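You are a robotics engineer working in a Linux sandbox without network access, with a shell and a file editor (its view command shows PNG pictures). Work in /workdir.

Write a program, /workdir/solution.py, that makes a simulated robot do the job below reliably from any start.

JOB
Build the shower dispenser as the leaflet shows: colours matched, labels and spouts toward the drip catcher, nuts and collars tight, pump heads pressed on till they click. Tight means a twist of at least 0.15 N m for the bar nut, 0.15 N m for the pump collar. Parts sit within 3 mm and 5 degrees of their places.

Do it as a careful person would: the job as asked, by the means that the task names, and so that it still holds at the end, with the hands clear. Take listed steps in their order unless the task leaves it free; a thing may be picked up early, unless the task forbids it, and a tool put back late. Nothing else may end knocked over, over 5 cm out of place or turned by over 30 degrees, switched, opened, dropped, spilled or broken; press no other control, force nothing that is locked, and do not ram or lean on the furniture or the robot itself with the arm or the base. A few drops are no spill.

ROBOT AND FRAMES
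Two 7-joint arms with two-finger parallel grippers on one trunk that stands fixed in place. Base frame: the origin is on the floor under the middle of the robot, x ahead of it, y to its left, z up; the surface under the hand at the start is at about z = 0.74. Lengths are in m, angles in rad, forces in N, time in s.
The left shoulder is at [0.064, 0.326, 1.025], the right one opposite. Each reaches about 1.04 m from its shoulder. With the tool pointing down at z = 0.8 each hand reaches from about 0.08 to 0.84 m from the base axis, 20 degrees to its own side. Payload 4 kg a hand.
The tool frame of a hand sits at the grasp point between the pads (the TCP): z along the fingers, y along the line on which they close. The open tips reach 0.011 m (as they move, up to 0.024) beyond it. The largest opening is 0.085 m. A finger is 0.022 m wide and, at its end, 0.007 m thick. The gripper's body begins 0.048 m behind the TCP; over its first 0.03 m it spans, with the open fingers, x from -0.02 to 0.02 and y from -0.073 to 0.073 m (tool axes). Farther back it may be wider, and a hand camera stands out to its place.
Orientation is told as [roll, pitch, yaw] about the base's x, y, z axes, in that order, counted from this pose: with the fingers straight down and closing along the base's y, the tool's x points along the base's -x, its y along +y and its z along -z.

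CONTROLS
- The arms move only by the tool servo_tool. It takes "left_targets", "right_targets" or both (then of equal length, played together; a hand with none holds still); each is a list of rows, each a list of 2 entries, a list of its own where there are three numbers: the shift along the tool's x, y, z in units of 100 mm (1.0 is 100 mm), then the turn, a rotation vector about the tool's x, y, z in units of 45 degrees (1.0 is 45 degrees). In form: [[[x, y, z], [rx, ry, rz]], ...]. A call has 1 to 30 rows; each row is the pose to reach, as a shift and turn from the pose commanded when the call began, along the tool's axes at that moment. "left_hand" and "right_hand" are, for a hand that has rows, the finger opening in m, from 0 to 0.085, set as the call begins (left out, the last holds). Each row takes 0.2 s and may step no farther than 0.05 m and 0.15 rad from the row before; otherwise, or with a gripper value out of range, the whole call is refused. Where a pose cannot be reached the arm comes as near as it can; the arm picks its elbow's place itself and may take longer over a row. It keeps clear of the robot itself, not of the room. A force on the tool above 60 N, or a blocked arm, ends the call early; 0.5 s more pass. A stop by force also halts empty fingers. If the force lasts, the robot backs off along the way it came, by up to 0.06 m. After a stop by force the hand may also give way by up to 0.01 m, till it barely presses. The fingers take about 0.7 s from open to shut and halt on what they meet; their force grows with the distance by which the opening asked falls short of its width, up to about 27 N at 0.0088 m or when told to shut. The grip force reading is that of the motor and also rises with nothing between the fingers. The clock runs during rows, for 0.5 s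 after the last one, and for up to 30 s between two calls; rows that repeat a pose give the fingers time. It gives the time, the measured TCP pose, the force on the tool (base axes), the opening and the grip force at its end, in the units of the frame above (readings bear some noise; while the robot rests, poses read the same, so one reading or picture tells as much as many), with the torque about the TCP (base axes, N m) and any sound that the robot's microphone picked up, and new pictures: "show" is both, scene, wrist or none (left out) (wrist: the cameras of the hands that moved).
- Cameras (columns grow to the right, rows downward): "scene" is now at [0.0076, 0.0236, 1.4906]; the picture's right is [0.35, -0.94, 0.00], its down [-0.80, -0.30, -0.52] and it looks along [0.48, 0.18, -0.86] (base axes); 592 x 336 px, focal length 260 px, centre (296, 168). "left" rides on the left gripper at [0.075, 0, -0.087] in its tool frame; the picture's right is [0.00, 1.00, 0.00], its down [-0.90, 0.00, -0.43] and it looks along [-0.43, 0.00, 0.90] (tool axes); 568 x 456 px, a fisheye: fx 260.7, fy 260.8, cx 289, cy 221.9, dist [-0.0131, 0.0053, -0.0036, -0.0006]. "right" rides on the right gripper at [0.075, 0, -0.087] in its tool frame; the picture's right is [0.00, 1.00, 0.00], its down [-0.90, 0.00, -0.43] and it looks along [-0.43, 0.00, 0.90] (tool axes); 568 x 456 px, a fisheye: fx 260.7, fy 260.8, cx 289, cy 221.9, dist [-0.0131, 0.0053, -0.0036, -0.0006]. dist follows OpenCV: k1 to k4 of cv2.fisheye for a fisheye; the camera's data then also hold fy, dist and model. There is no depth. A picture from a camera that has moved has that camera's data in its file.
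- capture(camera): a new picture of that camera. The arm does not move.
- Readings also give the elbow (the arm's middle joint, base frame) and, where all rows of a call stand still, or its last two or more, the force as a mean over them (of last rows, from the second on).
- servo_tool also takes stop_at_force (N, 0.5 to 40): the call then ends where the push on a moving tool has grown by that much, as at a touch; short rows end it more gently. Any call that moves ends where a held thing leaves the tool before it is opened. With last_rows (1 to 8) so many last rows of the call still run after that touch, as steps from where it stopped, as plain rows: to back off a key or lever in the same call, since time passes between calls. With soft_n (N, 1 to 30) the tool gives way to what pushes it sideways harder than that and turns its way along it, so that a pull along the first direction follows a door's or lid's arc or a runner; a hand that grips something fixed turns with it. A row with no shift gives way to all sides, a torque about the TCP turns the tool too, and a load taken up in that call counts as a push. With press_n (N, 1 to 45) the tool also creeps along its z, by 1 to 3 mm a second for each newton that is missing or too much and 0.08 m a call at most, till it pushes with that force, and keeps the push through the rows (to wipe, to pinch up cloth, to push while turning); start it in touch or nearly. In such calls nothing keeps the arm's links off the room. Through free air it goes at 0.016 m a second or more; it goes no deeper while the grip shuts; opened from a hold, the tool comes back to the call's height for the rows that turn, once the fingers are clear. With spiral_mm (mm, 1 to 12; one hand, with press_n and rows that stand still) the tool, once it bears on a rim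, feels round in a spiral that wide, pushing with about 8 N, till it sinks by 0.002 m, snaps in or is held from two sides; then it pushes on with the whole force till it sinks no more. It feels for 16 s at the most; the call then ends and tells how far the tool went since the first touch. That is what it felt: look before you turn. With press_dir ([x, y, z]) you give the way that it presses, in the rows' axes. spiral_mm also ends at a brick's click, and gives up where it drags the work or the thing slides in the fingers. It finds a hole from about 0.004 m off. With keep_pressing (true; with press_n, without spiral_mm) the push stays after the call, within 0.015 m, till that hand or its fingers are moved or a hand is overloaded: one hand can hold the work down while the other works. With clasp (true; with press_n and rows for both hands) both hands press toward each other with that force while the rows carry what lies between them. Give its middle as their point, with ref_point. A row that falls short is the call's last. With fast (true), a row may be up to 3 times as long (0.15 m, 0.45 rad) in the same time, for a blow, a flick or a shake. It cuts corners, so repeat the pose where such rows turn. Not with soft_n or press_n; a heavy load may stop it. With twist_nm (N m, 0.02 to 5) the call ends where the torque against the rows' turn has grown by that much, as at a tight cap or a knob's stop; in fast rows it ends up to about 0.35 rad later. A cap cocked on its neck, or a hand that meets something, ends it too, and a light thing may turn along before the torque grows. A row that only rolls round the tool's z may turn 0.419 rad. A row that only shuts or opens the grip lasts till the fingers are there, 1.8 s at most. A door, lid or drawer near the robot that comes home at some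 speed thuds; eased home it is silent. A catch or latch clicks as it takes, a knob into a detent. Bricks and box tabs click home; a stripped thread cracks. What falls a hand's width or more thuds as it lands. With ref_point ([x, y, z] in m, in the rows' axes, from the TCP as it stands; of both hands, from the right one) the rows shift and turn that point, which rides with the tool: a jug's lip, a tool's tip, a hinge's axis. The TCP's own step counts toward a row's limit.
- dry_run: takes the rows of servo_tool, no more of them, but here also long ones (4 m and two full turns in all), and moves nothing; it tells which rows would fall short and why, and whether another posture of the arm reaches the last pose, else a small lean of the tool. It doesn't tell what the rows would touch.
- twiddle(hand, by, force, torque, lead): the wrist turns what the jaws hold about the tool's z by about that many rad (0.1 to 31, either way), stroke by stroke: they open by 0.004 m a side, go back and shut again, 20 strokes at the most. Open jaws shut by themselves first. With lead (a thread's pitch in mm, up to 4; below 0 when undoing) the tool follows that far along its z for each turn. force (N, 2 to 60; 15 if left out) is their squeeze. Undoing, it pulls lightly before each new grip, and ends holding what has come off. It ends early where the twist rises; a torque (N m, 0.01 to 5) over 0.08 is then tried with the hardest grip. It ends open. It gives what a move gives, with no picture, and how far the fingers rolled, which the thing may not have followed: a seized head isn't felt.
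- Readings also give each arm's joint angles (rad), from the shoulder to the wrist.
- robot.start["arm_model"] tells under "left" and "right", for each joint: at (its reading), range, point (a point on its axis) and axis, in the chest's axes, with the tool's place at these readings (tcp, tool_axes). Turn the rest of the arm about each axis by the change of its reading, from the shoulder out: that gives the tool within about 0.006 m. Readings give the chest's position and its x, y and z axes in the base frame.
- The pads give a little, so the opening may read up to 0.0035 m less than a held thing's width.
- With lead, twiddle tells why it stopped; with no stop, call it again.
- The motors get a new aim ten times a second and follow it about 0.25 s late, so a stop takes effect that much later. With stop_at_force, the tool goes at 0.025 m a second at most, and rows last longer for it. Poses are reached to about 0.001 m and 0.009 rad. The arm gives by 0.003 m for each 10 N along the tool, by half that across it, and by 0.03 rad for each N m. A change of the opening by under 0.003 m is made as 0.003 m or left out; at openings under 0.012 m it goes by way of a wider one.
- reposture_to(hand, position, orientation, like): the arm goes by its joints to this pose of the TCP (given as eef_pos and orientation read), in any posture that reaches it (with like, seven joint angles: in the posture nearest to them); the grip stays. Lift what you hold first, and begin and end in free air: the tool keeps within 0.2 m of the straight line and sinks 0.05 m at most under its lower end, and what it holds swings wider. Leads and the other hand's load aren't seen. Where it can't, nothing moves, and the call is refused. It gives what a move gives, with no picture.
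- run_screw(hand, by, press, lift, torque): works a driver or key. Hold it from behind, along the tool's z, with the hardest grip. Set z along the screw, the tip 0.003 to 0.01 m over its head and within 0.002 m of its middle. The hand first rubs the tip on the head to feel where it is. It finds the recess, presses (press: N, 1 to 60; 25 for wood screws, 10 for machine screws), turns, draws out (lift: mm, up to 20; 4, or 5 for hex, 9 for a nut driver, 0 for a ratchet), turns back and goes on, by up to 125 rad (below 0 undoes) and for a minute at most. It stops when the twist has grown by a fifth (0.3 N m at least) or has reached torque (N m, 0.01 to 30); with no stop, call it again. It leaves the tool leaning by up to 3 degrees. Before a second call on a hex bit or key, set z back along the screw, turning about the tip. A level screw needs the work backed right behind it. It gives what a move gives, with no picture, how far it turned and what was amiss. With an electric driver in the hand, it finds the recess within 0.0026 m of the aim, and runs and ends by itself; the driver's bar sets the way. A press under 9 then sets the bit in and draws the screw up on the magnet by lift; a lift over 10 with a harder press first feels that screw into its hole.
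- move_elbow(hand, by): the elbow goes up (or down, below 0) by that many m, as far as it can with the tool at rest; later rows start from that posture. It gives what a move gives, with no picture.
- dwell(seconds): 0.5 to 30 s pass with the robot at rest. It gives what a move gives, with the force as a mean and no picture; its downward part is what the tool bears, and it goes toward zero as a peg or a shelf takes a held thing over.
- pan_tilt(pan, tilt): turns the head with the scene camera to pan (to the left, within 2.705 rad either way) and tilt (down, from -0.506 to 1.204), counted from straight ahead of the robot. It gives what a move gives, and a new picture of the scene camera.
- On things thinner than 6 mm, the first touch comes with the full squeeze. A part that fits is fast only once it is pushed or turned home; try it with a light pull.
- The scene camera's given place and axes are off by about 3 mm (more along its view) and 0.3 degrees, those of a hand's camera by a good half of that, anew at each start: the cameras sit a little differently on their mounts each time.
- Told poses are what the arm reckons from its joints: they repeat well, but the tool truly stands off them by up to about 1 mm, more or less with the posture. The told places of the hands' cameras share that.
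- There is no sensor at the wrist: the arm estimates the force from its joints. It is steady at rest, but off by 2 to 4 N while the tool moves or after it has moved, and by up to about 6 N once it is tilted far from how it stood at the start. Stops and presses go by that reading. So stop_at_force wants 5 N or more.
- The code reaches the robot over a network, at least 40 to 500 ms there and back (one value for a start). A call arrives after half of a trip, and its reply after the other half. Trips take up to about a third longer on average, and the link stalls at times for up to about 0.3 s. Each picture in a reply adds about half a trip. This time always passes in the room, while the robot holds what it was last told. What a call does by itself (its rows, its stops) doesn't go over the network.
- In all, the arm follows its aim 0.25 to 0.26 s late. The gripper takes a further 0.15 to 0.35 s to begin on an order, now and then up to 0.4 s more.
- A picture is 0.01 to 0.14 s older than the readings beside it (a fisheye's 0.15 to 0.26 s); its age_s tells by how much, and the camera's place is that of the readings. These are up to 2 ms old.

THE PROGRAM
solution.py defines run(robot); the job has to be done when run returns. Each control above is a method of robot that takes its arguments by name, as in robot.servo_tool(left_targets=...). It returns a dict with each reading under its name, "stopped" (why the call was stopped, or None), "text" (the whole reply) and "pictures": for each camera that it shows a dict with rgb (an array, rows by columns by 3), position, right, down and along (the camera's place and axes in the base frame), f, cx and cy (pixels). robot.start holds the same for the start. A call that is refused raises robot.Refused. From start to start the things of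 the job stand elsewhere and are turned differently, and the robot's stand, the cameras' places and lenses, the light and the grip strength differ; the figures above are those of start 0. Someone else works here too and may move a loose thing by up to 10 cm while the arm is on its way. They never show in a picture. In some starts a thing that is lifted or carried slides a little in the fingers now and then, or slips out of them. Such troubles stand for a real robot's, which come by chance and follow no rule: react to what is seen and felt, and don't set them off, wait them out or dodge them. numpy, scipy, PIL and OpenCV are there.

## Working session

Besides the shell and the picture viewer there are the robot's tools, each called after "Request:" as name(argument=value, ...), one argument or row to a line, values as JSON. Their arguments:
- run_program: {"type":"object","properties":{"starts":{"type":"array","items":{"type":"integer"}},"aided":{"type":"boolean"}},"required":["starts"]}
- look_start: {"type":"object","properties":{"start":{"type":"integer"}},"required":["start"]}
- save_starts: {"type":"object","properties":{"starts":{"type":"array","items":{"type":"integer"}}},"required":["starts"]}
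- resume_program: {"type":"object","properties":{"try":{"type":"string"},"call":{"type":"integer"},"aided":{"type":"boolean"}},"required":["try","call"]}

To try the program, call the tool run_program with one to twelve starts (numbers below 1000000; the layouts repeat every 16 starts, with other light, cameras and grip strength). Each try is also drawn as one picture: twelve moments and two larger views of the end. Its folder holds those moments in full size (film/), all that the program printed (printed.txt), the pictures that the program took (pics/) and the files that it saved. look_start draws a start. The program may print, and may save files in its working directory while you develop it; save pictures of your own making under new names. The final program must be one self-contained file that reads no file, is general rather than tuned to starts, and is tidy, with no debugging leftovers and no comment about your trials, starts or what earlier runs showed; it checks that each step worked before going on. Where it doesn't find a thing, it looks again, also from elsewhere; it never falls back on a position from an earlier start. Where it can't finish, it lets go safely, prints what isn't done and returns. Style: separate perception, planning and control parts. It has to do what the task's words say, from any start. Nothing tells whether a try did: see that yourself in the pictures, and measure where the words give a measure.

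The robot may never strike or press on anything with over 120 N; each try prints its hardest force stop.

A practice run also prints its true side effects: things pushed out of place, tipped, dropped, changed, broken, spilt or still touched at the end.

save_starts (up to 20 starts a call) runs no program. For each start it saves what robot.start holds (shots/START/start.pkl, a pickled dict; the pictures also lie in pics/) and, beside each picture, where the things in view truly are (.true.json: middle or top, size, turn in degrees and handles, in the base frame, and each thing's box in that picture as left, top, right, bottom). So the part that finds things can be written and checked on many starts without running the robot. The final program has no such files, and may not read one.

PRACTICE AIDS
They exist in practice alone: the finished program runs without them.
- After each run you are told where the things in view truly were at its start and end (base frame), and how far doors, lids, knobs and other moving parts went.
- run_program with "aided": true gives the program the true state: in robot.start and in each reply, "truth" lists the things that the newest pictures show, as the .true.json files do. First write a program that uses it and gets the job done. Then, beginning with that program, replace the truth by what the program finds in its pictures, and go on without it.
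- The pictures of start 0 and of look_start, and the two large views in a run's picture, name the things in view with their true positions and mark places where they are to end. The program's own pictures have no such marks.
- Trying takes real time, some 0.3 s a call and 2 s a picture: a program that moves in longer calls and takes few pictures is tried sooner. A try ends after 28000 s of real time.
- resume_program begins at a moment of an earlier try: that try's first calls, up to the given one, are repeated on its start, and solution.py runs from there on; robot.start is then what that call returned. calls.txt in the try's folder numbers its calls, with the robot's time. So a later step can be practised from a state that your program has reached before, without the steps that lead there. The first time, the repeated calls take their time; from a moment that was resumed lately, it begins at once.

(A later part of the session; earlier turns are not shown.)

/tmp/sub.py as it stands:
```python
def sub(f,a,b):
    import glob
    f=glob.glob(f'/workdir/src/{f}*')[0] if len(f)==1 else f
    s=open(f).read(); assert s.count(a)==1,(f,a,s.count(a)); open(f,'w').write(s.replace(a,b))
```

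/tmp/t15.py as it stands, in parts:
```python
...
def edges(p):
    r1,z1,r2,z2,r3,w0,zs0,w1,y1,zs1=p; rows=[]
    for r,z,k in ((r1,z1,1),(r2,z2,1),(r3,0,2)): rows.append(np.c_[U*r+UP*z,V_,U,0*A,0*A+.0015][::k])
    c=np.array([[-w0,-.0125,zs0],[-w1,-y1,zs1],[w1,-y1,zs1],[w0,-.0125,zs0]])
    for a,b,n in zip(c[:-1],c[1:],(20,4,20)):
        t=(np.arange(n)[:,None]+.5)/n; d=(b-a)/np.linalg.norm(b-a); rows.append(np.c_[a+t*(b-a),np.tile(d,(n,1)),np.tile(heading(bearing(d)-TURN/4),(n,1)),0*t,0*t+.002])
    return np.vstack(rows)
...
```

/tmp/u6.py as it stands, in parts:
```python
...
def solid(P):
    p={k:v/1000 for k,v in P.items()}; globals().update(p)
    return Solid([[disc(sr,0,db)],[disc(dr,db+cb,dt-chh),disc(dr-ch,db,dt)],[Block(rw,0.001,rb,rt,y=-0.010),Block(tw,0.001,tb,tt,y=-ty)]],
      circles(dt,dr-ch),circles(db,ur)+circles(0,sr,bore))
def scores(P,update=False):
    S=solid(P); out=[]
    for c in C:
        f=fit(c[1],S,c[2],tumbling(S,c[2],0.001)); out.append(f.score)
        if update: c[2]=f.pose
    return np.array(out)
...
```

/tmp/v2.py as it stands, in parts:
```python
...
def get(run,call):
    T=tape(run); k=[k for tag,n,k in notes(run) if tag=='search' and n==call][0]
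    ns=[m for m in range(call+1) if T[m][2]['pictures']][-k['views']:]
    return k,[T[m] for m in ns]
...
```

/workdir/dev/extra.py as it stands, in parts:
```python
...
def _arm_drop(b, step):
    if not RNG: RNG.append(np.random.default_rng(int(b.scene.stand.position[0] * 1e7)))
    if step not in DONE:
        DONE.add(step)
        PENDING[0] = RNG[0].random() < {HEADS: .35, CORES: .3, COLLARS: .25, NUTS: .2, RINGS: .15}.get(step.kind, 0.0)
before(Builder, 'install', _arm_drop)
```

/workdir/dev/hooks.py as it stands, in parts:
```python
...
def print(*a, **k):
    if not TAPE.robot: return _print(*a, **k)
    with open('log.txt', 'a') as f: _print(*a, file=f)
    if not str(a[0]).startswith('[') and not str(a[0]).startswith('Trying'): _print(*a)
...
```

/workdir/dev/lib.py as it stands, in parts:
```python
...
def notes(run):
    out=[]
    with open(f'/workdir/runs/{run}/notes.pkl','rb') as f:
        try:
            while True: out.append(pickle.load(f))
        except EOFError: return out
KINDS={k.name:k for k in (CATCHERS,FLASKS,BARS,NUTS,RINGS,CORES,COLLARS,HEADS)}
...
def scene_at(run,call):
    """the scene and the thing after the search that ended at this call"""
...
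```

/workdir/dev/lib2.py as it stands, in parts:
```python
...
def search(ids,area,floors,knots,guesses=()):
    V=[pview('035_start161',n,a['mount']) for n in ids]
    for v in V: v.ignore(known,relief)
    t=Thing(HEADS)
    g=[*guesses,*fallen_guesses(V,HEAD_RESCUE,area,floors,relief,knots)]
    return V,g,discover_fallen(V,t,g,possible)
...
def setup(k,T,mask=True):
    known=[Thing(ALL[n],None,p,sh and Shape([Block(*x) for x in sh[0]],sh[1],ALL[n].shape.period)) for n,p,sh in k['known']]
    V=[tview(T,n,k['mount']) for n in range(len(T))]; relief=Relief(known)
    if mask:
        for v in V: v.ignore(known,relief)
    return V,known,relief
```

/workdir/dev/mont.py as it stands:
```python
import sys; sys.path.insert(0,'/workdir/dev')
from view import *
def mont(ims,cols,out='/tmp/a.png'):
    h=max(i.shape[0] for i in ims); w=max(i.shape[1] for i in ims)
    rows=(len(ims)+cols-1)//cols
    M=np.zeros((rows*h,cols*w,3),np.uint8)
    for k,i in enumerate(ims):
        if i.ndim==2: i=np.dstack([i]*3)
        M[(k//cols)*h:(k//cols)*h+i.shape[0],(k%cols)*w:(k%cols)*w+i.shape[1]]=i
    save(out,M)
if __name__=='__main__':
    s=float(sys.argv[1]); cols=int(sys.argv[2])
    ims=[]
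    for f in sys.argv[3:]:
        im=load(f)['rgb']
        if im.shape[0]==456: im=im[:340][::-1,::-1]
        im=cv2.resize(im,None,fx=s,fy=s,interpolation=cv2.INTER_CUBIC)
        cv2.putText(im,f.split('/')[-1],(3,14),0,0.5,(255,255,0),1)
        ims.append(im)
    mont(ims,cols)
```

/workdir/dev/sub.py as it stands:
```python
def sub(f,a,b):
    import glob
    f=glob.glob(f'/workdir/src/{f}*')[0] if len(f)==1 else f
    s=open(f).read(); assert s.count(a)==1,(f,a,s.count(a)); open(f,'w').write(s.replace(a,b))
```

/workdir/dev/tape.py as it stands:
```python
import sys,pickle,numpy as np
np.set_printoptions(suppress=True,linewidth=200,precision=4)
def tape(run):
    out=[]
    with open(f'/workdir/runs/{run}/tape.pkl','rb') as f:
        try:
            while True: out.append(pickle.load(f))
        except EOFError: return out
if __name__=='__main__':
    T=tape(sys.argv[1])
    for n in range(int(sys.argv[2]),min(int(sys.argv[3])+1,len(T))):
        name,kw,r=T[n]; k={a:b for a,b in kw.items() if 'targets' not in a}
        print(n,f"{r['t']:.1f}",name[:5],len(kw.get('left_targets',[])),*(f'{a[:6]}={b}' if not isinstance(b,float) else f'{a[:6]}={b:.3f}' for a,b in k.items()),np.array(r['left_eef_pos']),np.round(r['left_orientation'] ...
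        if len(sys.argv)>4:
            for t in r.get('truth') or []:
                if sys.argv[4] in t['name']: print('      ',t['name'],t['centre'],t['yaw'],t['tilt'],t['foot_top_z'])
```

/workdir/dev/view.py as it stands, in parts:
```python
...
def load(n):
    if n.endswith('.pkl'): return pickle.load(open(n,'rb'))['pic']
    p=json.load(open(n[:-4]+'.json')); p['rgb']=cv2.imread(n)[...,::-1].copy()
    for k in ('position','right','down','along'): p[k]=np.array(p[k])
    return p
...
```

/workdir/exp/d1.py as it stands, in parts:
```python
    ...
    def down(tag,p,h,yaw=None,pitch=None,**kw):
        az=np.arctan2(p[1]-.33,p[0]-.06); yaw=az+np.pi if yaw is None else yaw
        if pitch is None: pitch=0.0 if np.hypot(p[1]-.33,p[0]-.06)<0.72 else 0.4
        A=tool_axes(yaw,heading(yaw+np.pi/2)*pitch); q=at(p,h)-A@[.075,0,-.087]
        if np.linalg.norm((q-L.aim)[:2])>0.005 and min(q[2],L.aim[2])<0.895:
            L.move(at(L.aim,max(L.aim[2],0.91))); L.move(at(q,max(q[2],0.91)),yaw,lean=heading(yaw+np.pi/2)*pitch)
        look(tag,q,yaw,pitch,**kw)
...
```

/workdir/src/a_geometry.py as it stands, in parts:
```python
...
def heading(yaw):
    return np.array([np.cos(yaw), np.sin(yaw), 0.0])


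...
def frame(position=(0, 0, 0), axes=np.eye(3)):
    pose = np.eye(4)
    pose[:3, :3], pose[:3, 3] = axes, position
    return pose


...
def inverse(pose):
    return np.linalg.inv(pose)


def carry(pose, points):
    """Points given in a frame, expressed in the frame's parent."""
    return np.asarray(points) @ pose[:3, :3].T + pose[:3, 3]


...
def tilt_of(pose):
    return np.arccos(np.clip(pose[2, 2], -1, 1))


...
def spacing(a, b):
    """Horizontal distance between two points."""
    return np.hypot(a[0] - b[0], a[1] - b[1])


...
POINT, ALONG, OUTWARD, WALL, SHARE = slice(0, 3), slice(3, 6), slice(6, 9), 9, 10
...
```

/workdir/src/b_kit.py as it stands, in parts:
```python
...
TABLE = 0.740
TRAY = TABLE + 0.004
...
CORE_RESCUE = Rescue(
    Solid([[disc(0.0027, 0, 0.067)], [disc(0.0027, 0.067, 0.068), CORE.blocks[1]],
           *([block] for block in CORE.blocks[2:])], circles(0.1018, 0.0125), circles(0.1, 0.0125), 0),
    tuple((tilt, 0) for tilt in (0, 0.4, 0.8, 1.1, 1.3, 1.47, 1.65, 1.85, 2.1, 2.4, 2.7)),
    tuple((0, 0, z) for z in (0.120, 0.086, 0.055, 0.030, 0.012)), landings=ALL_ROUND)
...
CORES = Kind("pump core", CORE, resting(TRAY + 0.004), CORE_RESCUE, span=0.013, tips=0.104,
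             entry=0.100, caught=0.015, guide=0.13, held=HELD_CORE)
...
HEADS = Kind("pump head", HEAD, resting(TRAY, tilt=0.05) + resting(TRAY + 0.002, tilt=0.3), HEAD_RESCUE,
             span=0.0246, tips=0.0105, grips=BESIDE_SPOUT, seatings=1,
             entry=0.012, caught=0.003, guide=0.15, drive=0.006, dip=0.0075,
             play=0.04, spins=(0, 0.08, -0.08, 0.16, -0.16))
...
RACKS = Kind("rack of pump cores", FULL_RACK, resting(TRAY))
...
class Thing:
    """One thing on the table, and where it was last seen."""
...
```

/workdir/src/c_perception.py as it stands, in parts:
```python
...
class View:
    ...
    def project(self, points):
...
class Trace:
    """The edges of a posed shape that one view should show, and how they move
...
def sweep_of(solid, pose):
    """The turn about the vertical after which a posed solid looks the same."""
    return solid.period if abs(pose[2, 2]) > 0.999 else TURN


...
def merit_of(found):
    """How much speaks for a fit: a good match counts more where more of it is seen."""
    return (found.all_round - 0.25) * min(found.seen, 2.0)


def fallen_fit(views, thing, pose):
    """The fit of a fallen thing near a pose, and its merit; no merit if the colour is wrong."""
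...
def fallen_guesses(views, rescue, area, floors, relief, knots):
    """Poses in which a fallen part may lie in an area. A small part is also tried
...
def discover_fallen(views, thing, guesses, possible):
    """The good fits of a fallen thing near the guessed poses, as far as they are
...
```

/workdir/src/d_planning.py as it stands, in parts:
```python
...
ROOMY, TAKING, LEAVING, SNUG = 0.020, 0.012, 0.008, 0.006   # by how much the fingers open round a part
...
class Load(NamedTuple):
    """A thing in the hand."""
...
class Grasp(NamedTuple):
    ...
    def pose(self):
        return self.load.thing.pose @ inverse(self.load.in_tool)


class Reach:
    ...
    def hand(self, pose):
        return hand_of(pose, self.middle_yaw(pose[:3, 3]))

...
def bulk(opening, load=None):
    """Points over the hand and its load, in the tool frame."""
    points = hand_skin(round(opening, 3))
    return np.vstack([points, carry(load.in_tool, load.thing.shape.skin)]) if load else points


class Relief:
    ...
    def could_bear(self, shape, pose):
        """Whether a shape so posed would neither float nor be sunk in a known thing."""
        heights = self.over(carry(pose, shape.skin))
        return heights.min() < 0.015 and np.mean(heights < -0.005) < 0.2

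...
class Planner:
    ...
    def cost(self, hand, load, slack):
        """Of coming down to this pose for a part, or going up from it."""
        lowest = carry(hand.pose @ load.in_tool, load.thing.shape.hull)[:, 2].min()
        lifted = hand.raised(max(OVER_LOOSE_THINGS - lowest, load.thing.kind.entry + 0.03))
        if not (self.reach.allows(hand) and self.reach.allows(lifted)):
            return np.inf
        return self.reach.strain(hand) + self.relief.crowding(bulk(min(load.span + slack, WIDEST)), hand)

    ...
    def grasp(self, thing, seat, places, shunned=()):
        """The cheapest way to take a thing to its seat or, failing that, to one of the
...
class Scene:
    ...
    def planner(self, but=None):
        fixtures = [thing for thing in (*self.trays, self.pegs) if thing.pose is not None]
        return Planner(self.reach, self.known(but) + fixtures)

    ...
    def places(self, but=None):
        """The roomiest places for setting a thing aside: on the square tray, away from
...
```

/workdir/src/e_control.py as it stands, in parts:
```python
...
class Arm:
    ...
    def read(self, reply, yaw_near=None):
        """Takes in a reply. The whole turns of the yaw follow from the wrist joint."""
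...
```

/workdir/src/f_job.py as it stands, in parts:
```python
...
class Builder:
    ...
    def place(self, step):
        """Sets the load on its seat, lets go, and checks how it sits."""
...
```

```bash
cd /workdir; cp -r src old/src11; cat > /tmp/e1.py <<'E'
from sub import sub
sub('c','''    def search(self, shape, rest, sweep, count):
        """The likeliest poses of a shape that rests as in the pose rest, slid anywhere
        on the plan and turned by up to sweep, with their scores."""
''','''    def search(self, shape, rest, sweep, count, wary=0.0):
        """The likeliest poses of a shape that rests as in the pose rest, slid anywhere
        on the plan and turned by up to sweep, with their scores. A wary search takes
        off that share of the score of edges that run on beyond the shape's ends."""
''')
sub('c','''            score = ifft2(spectrum).real / edges[:, SHARE].sum()
''','''            score = ifft2(spectrum).real / edges[:, SHARE].sum()
            length = np.rint(heading(np.angle(-votes.sum()) / 2)[1::-1] * 2 * shape.radius / self.cell)
            beyond = [np.roll(score, side * length.astype(int), (0, 1)) for side in (-1, 1)]
            score = score - wary * np.maximum(np.maximum(*beyond), 0)
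''')
sub('c','''sweep_of(rescue.solid, rest), 8)]''','''sweep_of(rescue.solid, rest), 8, wary=0.6)]''')
sub('c','''len(poses) < 56 and''','''len(poses) < 80 and''')
sub('b','''(0, 0.4, 0.8, 1.1, 1.3, 1.47, 1.65, 1.85, 2.1))''','''(0, 0.4, 0.8, 1.1, 1.3, 1.47, 1.65, 1.85, 2.1, 2.4, 2.7))''')
E
dev/py /tmp/e1.py; export OMP_NUM_THREADS=1 OPENBLAS_NUM_THREADS=1; cat > /tmp/v7.py <<'E'
exec(open('/workdir/dev/lib2.py').read())
part=int(sys.argv[1]); only=sys.argv[2:]
cs=[c for c in pickle.load(open('/tmp/wide2.pkl','rb')) if c[2][2]>.7 and (not only or c[0] in only)]
for name,k,p,tilt,T in cs[part::2]:
    V,known,relief=setup(k,T); t=Thing(KINDS[k['kind']],k['colour'],None,fallen=True); R=t.kind.rescue
    back=0.03+max(carry(x.pose,x.shape.hull)[:,0].max() for x in known)
    poss=lambda p: carry(p,R.solid.middle)[0]<back and relief.could_bear(t.shape,p)
    floors=[TRAY + 0.003, *(TABLE + perch for perch in R.perches)]; t0=time.time()
    fs=discover_fallen(V,t,fallen_guesses(V,R,(k['low'],k['high']),floors,relief,5),poss)
    print(name,k['kind'],tilt,' '.join(f"{'*' if spacing(carry(f.pose,t.shape.middle),p)<0.02 else ''}{merit_of(f):.2f}({f.score:.2f}/{f.least:.2f}/{np.degrees(tilt_of(f.pose)):.0f})" for f in fs[:4]),f'{time.time()-t0:.0f}s',flush=True)
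E
(dev/py /tmp/v7.py 0 > /tmp/o0 2>&1 & dev/py /tmp/v7.py 1 > /tmp/o1 2>&1; wait); cat /tmp/o0 /tmp/o1 | sort -k2,3
```

```text
028/57:683 collar 175 *0.97(0.75/0.72/9) 16s
028/57:744 collar 175 1.15(0.84/0.81/1) 0.17(0.46/0.21/100) 19s
028/63:761 collar 180 *0.82(0.67/0.64/180) 0.57(0.54/0.53/23) 20s
028/48:462 collar 90 0.14(0.33/0.32/93) 12s
029/105:158 nut 180 *1.20(0.86/0.84/4) 0.58(0.57/0.51/146) 0.23(0.52/0.38/167) 17s
030/105:116 nut 180 *1.01(0.76/0.75/2) 18s
030/115:116 nut 180 *1.13(0.83/0.80/3) 1.01(0.78/0.73/31) 0.12(0.33/0.28/75) 15s
037/173:137 nut 180 *1.05(0.78/0.76/176) 0.24(0.44/0.32/32) 0.16(0.35/0.30/121) 18s
037/176:139 nut 41 *1.09(0.80/0.79/40) 0.21(0.43/0.35/43) 0.15(0.45/0.29/153) 17s
028/56:140 nut 90 *0.72(0.62/0.61/91) 0.10(0.33/0.31/104) 9s
032/136:206 nut 90 *0.60(0.56/0.54/91) 0.40(0.52/0.46/31) 0.17(0.34/0.33/69) 20s
028/56:358 pump core 84 *0.31(0.64/0.31/83) 18s
028/57:385 pump core 103 *0.33(0.60/0.39/103) 25s
028/63:357 pump core 84 *0.29(0.62/0.27/84) 26s
031/118:347 pump core 81 *0.33(0.72/0.41/80) 28s
037/173:351 pump core 84 *0.37(0.63/0.39/84) 36s
037/173:415 pump core 84 *0.34(0.64/0.33/84) 26s
037/174:291 pump core 95 *0.23(0.64/0.24/95) 29s
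037/175:333 pump core 84 *0.31(0.68/0.30/86) 37s
037/175:431 pump core 84 *0.34(0.65/0.33/86) 36s
037/175:557 pump core 84 *0.35(0.71/0.28/84) 37s
037/176:305 pump core 154  35s
037/177:297 pump core 84 *0.37(0.65/0.36/85) 32s
037/180:340 pump core 109 *0.29(0.58/0.38/111) 27s
037/182:328 pump core 90 *0.44(0.68/0.43/91) 25s
028/56:802 pump head 180 *0.73(0.65/0.59/176) 0.32(0.43/0.39/171) 0.16(0.35/0.31/172) 0.12(0.44/0.22/58) 18s
028/63:1053 pump head 90 0.78(0.75/0.67/23) 0.29(0.48/0.37/91) 0.15(0.37/0.31/28) 25s
029/108:476 pump head 180 *0.51(0.53/0.48/176) 0.34(0.45/0.39/175) 21s
030/102:264 pump head 180 *0.87(0.70/0.66/173) 0.41(0.49/0.42/175) 0.27(0.43/0.34/174) 28s
037/174:658 pump head 97 0.25(0.52/0.31/48) 0.16(0.45/0.29/102) 0.11(0.40/0.25/38) 23s
037/175:711 pump head 180 *0.92(0.73/0.69/176) 0.41(0.48/0.43/174) 0.11(0.43/0.21/109) 27s
037/177:509 pump head 99 0.10(0.37/0.24/92) 0.10(0.39/0.31/56) 26s
037/181:460 pump head 68 *0.80(0.75/0.65/68) 23s
```

```bash
cd /workdir; export OMP_NUM_THREADS=1 OPENBLAS_NUM_THREADS=1; cat > /tmp/v8.py <<'E'
exec(open('/workdir/dev/lib2.py').read())
import os
out=[]
for d in sorted(glob.glob('/workdir/runs/0[23]*_start*')):
    run=os.path.basename(d)
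    if run<'028' or not os.path.exists(d+'/notes.pkl'): continue
    N=notes(run); T=None; last=None
    for i,(tag,n,k) in enumerate(N):
        if tag=='search' and k['views']<=4 and k['kind']=='pump core' and N[i+1][0]=='searched' and N[i+1][2]['ok']:
            T=T or tape(run); p=N[i+1][2]['pose']
            if last is not None and np.linalg.norm(p[:3,3]-last)<0.02: continue
            last=p[:3,3]
            ns=[m for m in range(n+1) if T[m][2]['pictures']][-k['views']:]
            out.append((f'{run[:3]}/{run[9:]}:{n}',k,p,[T[m] for m in ns]))
pickle.dump(out,open('/tmp/coreexam.pkl','wb')); print(len(out))
ims=[]
for name,k,p,T in out:
    V,known,relief=setup(k,T); m,f=fallen_fit(V,Thing(CORES),p); print(name,f'{f.score:.2f} {f.least:.2f} {f.all_round:.2f} {f.seen:.2f}')
    if name[:7] in ('037/173','037/177','037/182') and len(ims)<4:
        v=V[0]; 
        class S: pass
        c=v.project(carry(f.pose,(0,0,.1))); half=45; s=7
        M=np.array([[s,0,-(c[0]-half)*s],[0,s,-(c[1]-half)*s]],float)
        im=cv2.warpAffine(np.clip((v.rgb-60)*1.3,0,255).astype(np.uint8),M,(int(2*half*s),)*2,flags=cv2.INTER_CUBIC)
        for q in Trace(v,CORE_RESCUE.solid,f.pose).pixels: cv2.circle(im,tuple(((M[:,:2]@q+M[:,2])*16).astype(int)),24,(255,0,0),-1,cv2.LINE_AA,4)
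        ims.append(im)
_m.mont(ims,2)
E
dev/py /tmp/v8.py
```

```text
Traceback (most recent call last):
  File "/tmp/v8.py", line 9, in <module>
    if tag=='search' and k['views']<=4 and k['kind']=='pump core' and N[i+1][0]=='searched' and N[i+1][2]['ok']:
                                                                      ~^^^^^
IndexError: list index out of range
```

View /tmp/a.png

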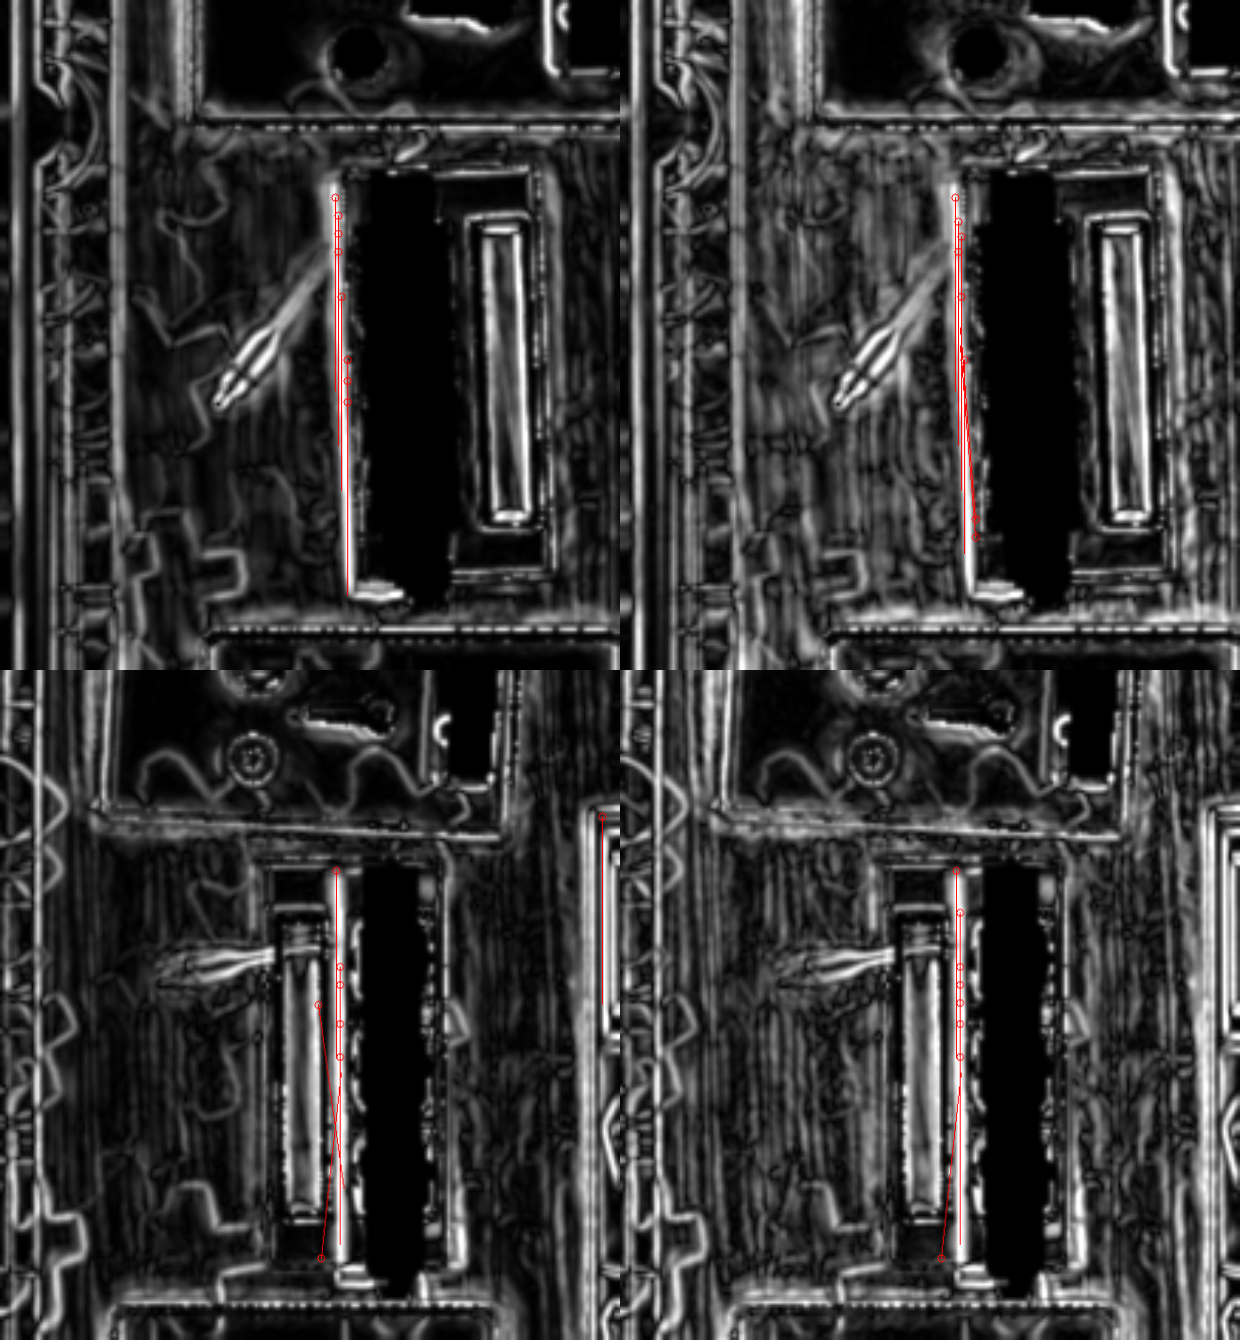

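```bash
cd /workdir; export OMP_NUM_THREADS=1 OPENBLAS_NUM_THREADS=1; sed -i 's/enumerate(N):/enumerate(N[:-1]):/' /tmp/v8.py; dev/py /tmp/v8.py
```

```text
30
028/48:348 0.45 0.18 0.31 0.99
028/48:355 0.45 -0.08 0.19 1.20
028/48:405 0.72 0.67 0.70 0.52
028/56:373 0.40 0.07 0.24 1.39
028/56:398 0.41 -0.01 0.20 1.40
028/56:461 0.42 -0.01 0.20 1.43
028/56:527 0.69 0.40 0.54 1.39
028/56:582 0.71 0.53 0.62 1.47
028/57:400 0.44 0.10 0.27 1.39
028/57:468 0.41 0.01 0.21 1.46
028/57:489 0.40 0.12 0.26 1.39
028/57:525 0.47 -0.03 0.22 1.44
028/63:372 0.38 -0.02 0.18 1.46
028/63:400 0.42 0.12 0.27 1.41
028/63:423 0.43 -0.02 0.21 1.40
028/63:513 0.64 0.46 0.55 1.44
028/63:542 0.73 0.51 0.62 1.45
031/118:360 0.73 0.52 0.62 1.10
037/173:366 0.63 0.44 0.54 1.42
037/174:304 0.65 0.33 0.49 1.41
037/174:334 0.72 0.57 0.65 1.32
037/174:454 0.72 0.55 0.63 1.31
037/175:348 0.69 0.46 0.58 1.32
037/175:446 0.66 0.49 0.58 1.39
037/175:541 0.78 0.62 0.70 1.41
037/175:572 0.80 0.60 0.70 1.31
037/177:312 0.68 0.45 0.57 1.44
037/177:341 0.74 0.50 0.62 1.30
037/182:343 0.69 0.58 0.63 1.40
037/182:432 0.70 0.52 0.61 1.40
```

View /tmp/a.png

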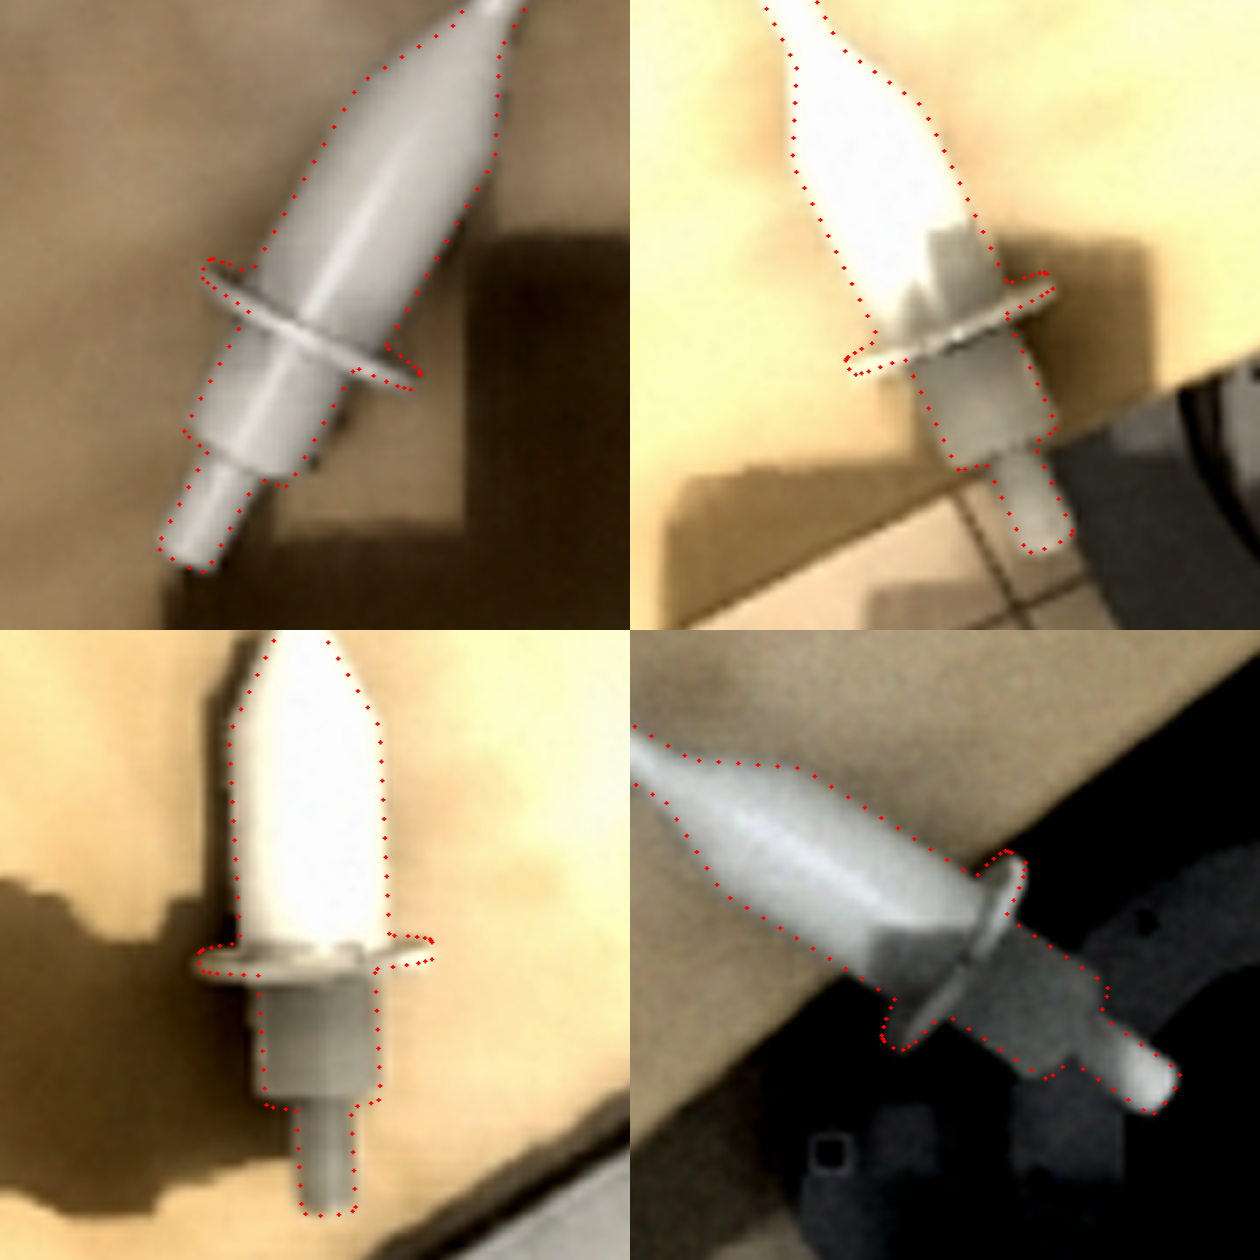

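```bash
cd /workdir; export OMP_NUM_THREADS=1 OPENBLAS_NUM_THREADS=1; cat > /tmp/v9.py <<'E'
__name__='x'; exec(open('/tmp/v2.py').read())
k,T=get('037_start178',413); V,known,relief=setup(k,T,mask=False)
ims=[cv2.resize((np.clip(v.rgb/255,0,1)**.75*255).astype(np.uint8)[:340,50:520],None,fx=1,fy=1) for v in V]
for t in known: 
    if t.kind in (HEADS,RACKS): print(t.kind.name,t.position)
_m.mont(ims,3)
E
dev/py /tmp/v9.py
```

```text
rack of pump cores [ 0.5944 -0.1999  0.744 ]
pump head [ 0.5255 -0.2477  0.746 ]
```

View /tmp/a.png

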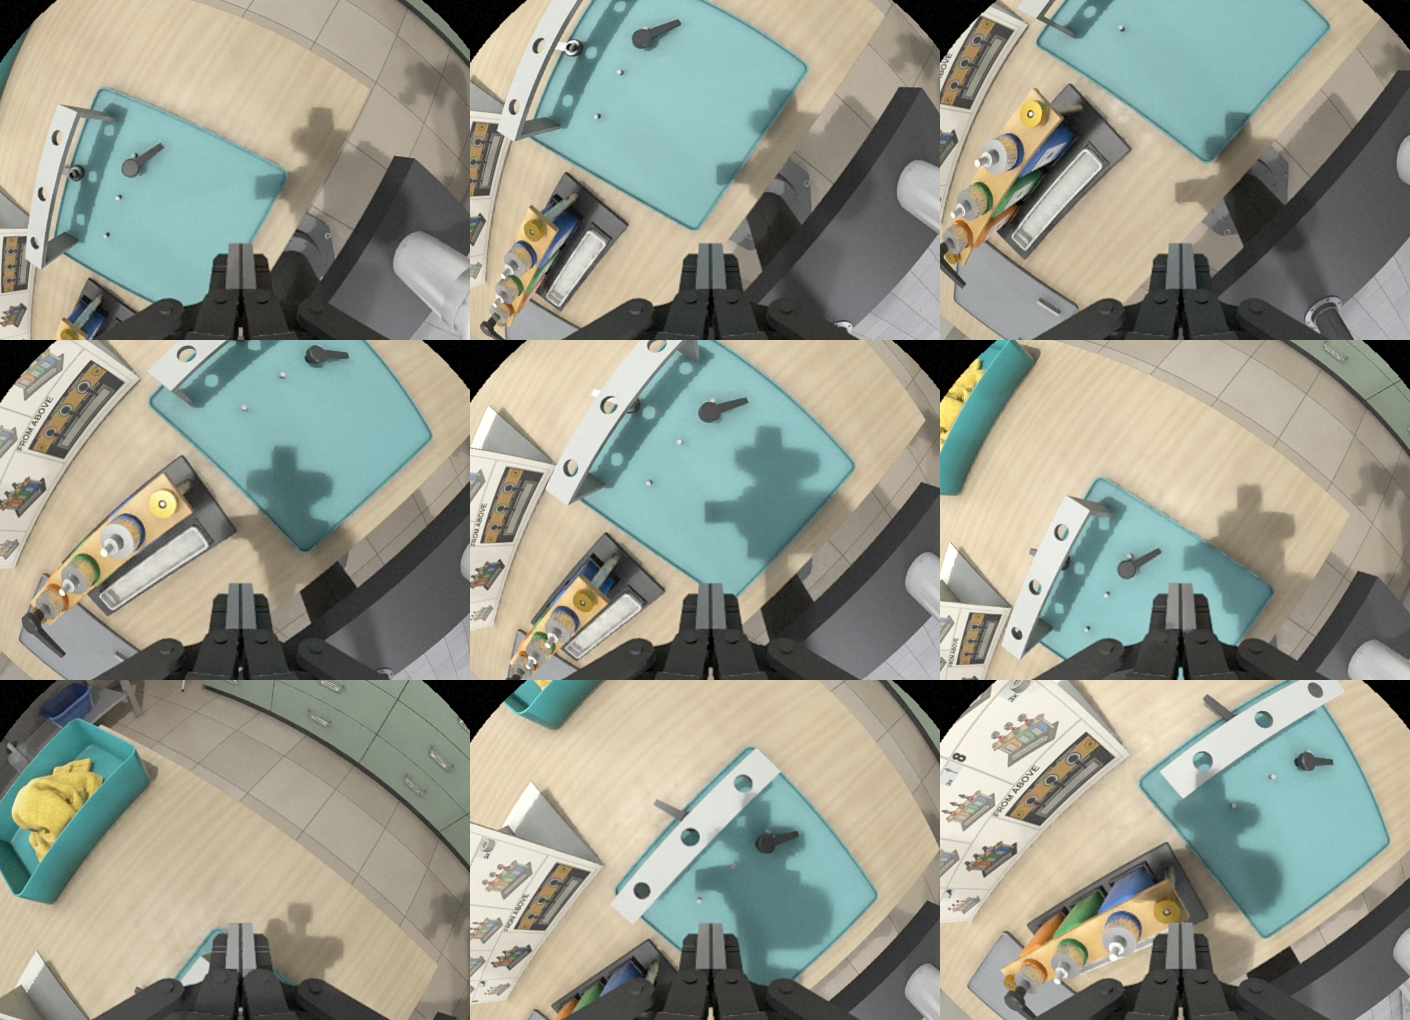

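```bash
cd /workdir; export OMP_NUM_THREADS=1 OPENBLAS_NUM_THREADS=1; cat > /tmp/e2.py <<'E'
from sub import sub
sub('d','''        under it, as long as the pads still cover the thing. Such a grip will do for
        the seat only on a long part that lies level, and on the stem of a core."""''','''        under it, as long as the pads still cover the thing. Such a grip will do for
        the seat only on a long part that lies level, and well from behind on a core's stem."""''')
sub('d','''            sound = rank == 0 if thing.kind is CORES else thing.kind.long and tilt_of(thing.pose) < 0.3
''','')
sub('d','''                    load = Load(thing, inverse(hand.pose) @ thing.pose, span, not sound)
''','''                    in_tool = inverse(hand.pose) @ thing.pose
                    sound = (rank == 0 and in_tool[2, 2] < -0.75 if thing.kind is CORES
                             else thing.kind.long and tilt_of(thing.pose) < 0.3)
                    load = Load(thing, in_tool, span, not sound)
''')
E
dev/py /tmp/e2.py; cat > /tmp/v10.py <<'E'
exec(open('/workdir/dev/lib.py').read())
for run,call in [('037_start173',366),('037_start174',304),('037_start174',334),('037_start175',348),('037_start175',446),('037_start175',541),('037_start175',572),('037_start177',312),('037_start177',341),('037_start182',343),('037_start182',432),('031_start118',360)]:
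    S,t,a=scene_at(run,call); P=S.planner(but=t); seat=S.stand.pose@frame((0,0,0.04))
    g=P.grasp(t,seat,S.places(but=t))
    if not g.load: print(run,call,'none'); continue
    h=S.reach.hand(g.pose); tcp=inverse(g.load.in_tool)[:3,3]
    low=carry(h.pose,bulk(g.load.span))[:,2].min()
    print(run,call,t.middle,f'cost {g.cost:.1f} makeshift {g.load.makeshift} pitch {h.pitch:.2f} roll {h.roll:.2f} span {g.load.span:.4f} open {g.opening:.3f} r {np.hypot(*tcp[:2]):.4f} z {tcp[2]:.3f} low {low:.4f}')
E
dev/py /tmp/v10.py
```

```text
037_start173 366 [0.3463 0.1849 0.7486] cost 21.4 makeshift True pitch -0.00 roll -0.00 span 0.0124 open 0.032 r 0.0176 z 0.122 low 0.7481
037_start174 304 [0.3859 0.1745 0.7729] cost 24.9 makeshift True pitch 0.26 roll -0.54 span 0.0054 open 0.025 r 0.0220 z 0.035 low 0.7658
037_start174 334 [0.341  0.7797 0.7488] cost 21.5 makeshift True pitch 0.00 roll 0.00 span 0.0124 open 0.032 r 0.0194 z 0.122 low 0.7495
037_start175 348 [0.5066 0.3533 0.7501] cost 1.9 makeshift False pitch 1.00 roll -0.01 span 0.0124 open 0.032 r 0.0160 z 0.133 low 0.7504
037_start175 446 [0.5058 0.3248 0.7499] cost 21.4 makeshift True pitch 0.00 roll -0.00 span 0.0124 open 0.032 r 0.0177 z 0.122 low 0.7491
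037_start175 541 [0.5584 0.6272 0.754 ] cost 1.6 makeshift False pitch 0.87 roll -0.01 span 0.0124 open 0.032 r 0.0074 z 0.131 low 0.7445
037_start175 572 [0.5392 0.6148 0.7545] cost 2.7 makeshift False pitch 0.83 roll 0.39 span 0.0126 open 0.033 r 0.0120 z 0.132 low 0.7464
037_start177 312 [0.2886 0.2056 0.7503] cost 22.2 makeshift True pitch 0.00 roll -0.00 span 0.0053 open 0.025 r 0.0213 z 0.057 low 0.7464
037_start177 341 [0.3844 0.828  0.7501] cost 1.8 makeshift False pitch 0.87 roll 0.00 span 0.0124 open 0.032 r 0.0091 z 0.131 low 0.7417
037_start182 343 [0.312  0.1126 0.7474] cost 1.9 makeshift False pitch 1.00 roll 0.00 span 0.0124 open 0.032 r 0.0151 z 0.132 low 0.7415
037_start182 432 [0.5016 0.7555 0.7489] cost 1.6 makeshift False pitch 1.00 roll -0.00 span 0.0124 open 0.032 r 0.0082 z 0.132 low 0.7415
031_start118 360 [0.5393 0.1846 0.7728] cost 22.5 makeshift True pitch 0.30 roll -0.01 span 0.0157 open 0.036 r 0.0171 z 0.084 low 0.7666
```

```bash
cd /workdir; export OMP_NUM_THREADS=1 OPENBLAS_NUM_THREADS=1; cat > /tmp/e3.py <<'E'
from sub import sub
sub('d','''sound = (rank == 0 and in_tool[2, 2] < -0.75 if''','''sound = (rank == 0 and in_tool[2, 2] < -0.75 and rise < 0.005 if''')
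E
dev/py /tmp/e3.py; dev/py /tmp/v10.py; sed -i 's/{HEADS: .35, CORES: .3, COLLARS: .25, NUTS: .2, RINGS: .15}/{HEADS: .0, CORES: .6, COLLARS: .15, NUTS: .0, RINGS: .0}/' dev/extra.py; dev/build
```

```text
037_start173 366 [0.3463 0.1849 0.7486] cost 21.4 makeshift True pitch -0.00 roll -0.00 span 0.0124 open 0.032 r 0.0176 z 0.122 low 0.7481
037_start174 304 [0.3859 0.1745 0.7729] cost 24.9 makeshift True pitch 0.26 roll -0.54 span 0.0054 open 0.025 r 0.0220 z 0.035 low 0.7658
037_start174 334 [0.341  0.7797 0.7488] cost 21.5 makeshift True pitch 0.00 roll 0.00 span 0.0124 open 0.032 r 0.0194 z 0.122 low 0.7495
037_start175 348 [0.5066 0.3533 0.7501] cost 21.5 makeshift True pitch 0.00 roll -0.00 span 0.0124 open 0.032 r 0.0191 z 0.122 low 0.7505
037_start175 446 [0.5058 0.3248 0.7499] cost 21.4 makeshift True pitch 0.00 roll -0.00 span 0.0124 open 0.032 r 0.0177 z 0.122 low 0.7491
037_start175 541 [0.5584 0.6272 0.754 ] cost 1.6 makeshift False pitch 0.87 roll -0.01 span 0.0124 open 0.032 r 0.0074 z 0.131 low 0.7445
037_start175 572 [0.5392 0.6148 0.7545] cost 2.7 makeshift False pitch 0.83 roll 0.39 span 0.0126 open 0.033 r 0.0120 z 0.132 low 0.7464
037_start177 312 [0.2886 0.2056 0.7503] cost 22.2 makeshift True pitch 0.00 roll -0.00 span 0.0053 open 0.025 r 0.0213 z 0.057 low 0.7464
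037_start177 341 [0.3844 0.828  0.7501] cost 1.8 makeshift False pitch 0.87 roll 0.00 span 0.0124 open 0.032 r 0.0091 z 0.131 low 0.7417
037_start182 343 [0.312  0.1126 0.7474] cost 21.4 makeshift True pitch 0.00 roll 0.00 span 0.0124 open 0.032 r 0.0186 z 0.120 low 0.7428
037_start182 432 [0.5016 0.7555 0.7489] cost 1.6 makeshift False pitch 1.00 roll -0.00 span 0.0124 open 0.032 r 0.0082 z 0.132 low 0.7415
031_start118 360 [0.5393 0.1846 0.7728] cost 22.5 makeshift True pitch 0.30 roll -0.01 span 0.0157 open 0.036 r 0.0171 z 0.084 low 0.7666
```

```bash
cd /workdir; export OMP_NUM_THREADS=1 OPENBLAS_NUM_THREADS=1; cat > /tmp/e4.py <<'E'
from sub import sub
sub('d','''        """The ways to set a load down. On its side, it has to lie so that it can be stood up."""''','''        """The ways to set a load down, best on the tray, off which it can't roll. On its
        side, it has to lie so that it can be stood up."""''')
sub('d','''                cost = self.cost(hand, load, LEAVING) + 300 * fall + 10 * (1 - up[2])
''','''                cost = self.cost(hand, load, LEAVING) + 300 * fall + 10 * (1 - up[2]) + (place[2] < TRAY)
''')
E
dev/py /tmp/e4.py; sed -i 's/^    low=carry/    land=P.landing(g.load,S.places(but=t))[1] if g.load.makeshift else None\n    low=carry/; s/low {low:.4f}/land {land is not None and carry(land,CORE.middle)} tray {S.trays[0].position[:2]}/' /tmp/v10.py; dev/py /tmp/v10.py; dev/build
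```

```text
037_start173 366 [0.3463 0.1849 0.7486] cost 21.4 makeshift True pitch -0.00 roll -0.00 span 0.0124 open 0.032 r 0.0176 z 0.122 land [0.5042 0.563  0.7573] tray [0.4293 0.5204]
037_start174 304 [0.3859 0.1745 0.7729] cost 24.9 makeshift True pitch 0.26 roll -0.54 span 0.0054 open 0.025 r 0.0220 z 0.035 land [0.4623 0.6173 0.7575] tray [0.3893 0.5716]
037_start174 334 [0.341  0.7797 0.7488] cost 21.5 makeshift True pitch 0.00 roll 0.00 span 0.0124 open 0.032 r 0.0194 z 0.122 land [0.4623 0.6173 0.7573] tray [0.3893 0.5716]
037_start175 348 [0.5066 0.3533 0.7501] cost 21.5 makeshift True pitch 0.00 roll -0.00 span 0.0124 open 0.032 r 0.0191 z 0.122 land [0.6016 0.6294 0.7573] tray [0.5308 0.5409]
037_start175 446 [0.5058 0.3248 0.7499] cost 21.4 makeshift True pitch 0.00 roll -0.00 span 0.0124 open 0.032 r 0.0177 z 0.122 land [0.6016 0.6294 0.7573] tray [0.5308 0.5409]
037_start175 541 [0.5584 0.6272 0.754 ] cost 1.6 makeshift False pitch 0.87 roll -0.01 span 0.0124 open 0.032 r 0.0074 z 0.131 land False tray [0.5308 0.5409]
037_start175 572 [0.5392 0.6148 0.7545] cost 2.7 makeshift False pitch 0.83 roll 0.39 span 0.0126 open 0.033 r 0.0120 z 0.132 land False tray [0.5308 0.5409]
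037_start177 312 [0.2886 0.2056 0.7503] cost 22.2 makeshift True pitch 0.00 roll -0.00 span 0.0053 open 0.025 r 0.0213 z 0.057 land [0.5062 0.6673 0.7573] tray [0.433  0.6218]
037_start177 341 [0.3844 0.828  0.7501] cost 1.8 makeshift False pitch 0.87 roll 0.00 span 0.0124 open 0.032 r 0.0091 z 0.131 land False tray [0.433  0.6218]
037_start182 343 [0.312  0.1126 0.7474] cost 21.4 makeshift True pitch 0.00 roll 0.00 span 0.0124 open 0.032 r 0.0186 z 0.120 land [0.5073 0.6302 0.7573] tray [0.4835 0.5433]
037_start182 432 [0.5016 0.7555 0.7489] cost 1.6 makeshift False pitch 1.00 roll -0.00 span 0.0124 open 0.032 r 0.0082 z 0.132 land False tray [0.4835 0.5433]
031_start118 360 [0.5393 0.1846 0.7728] cost 22.5 makeshift True pitch 0.30 roll -0.01 span 0.0157 open 0.036 r 0.0171 z 0.084 land [0.5496 0.6352 0.7573] tray [0.4811 0.5448]
```

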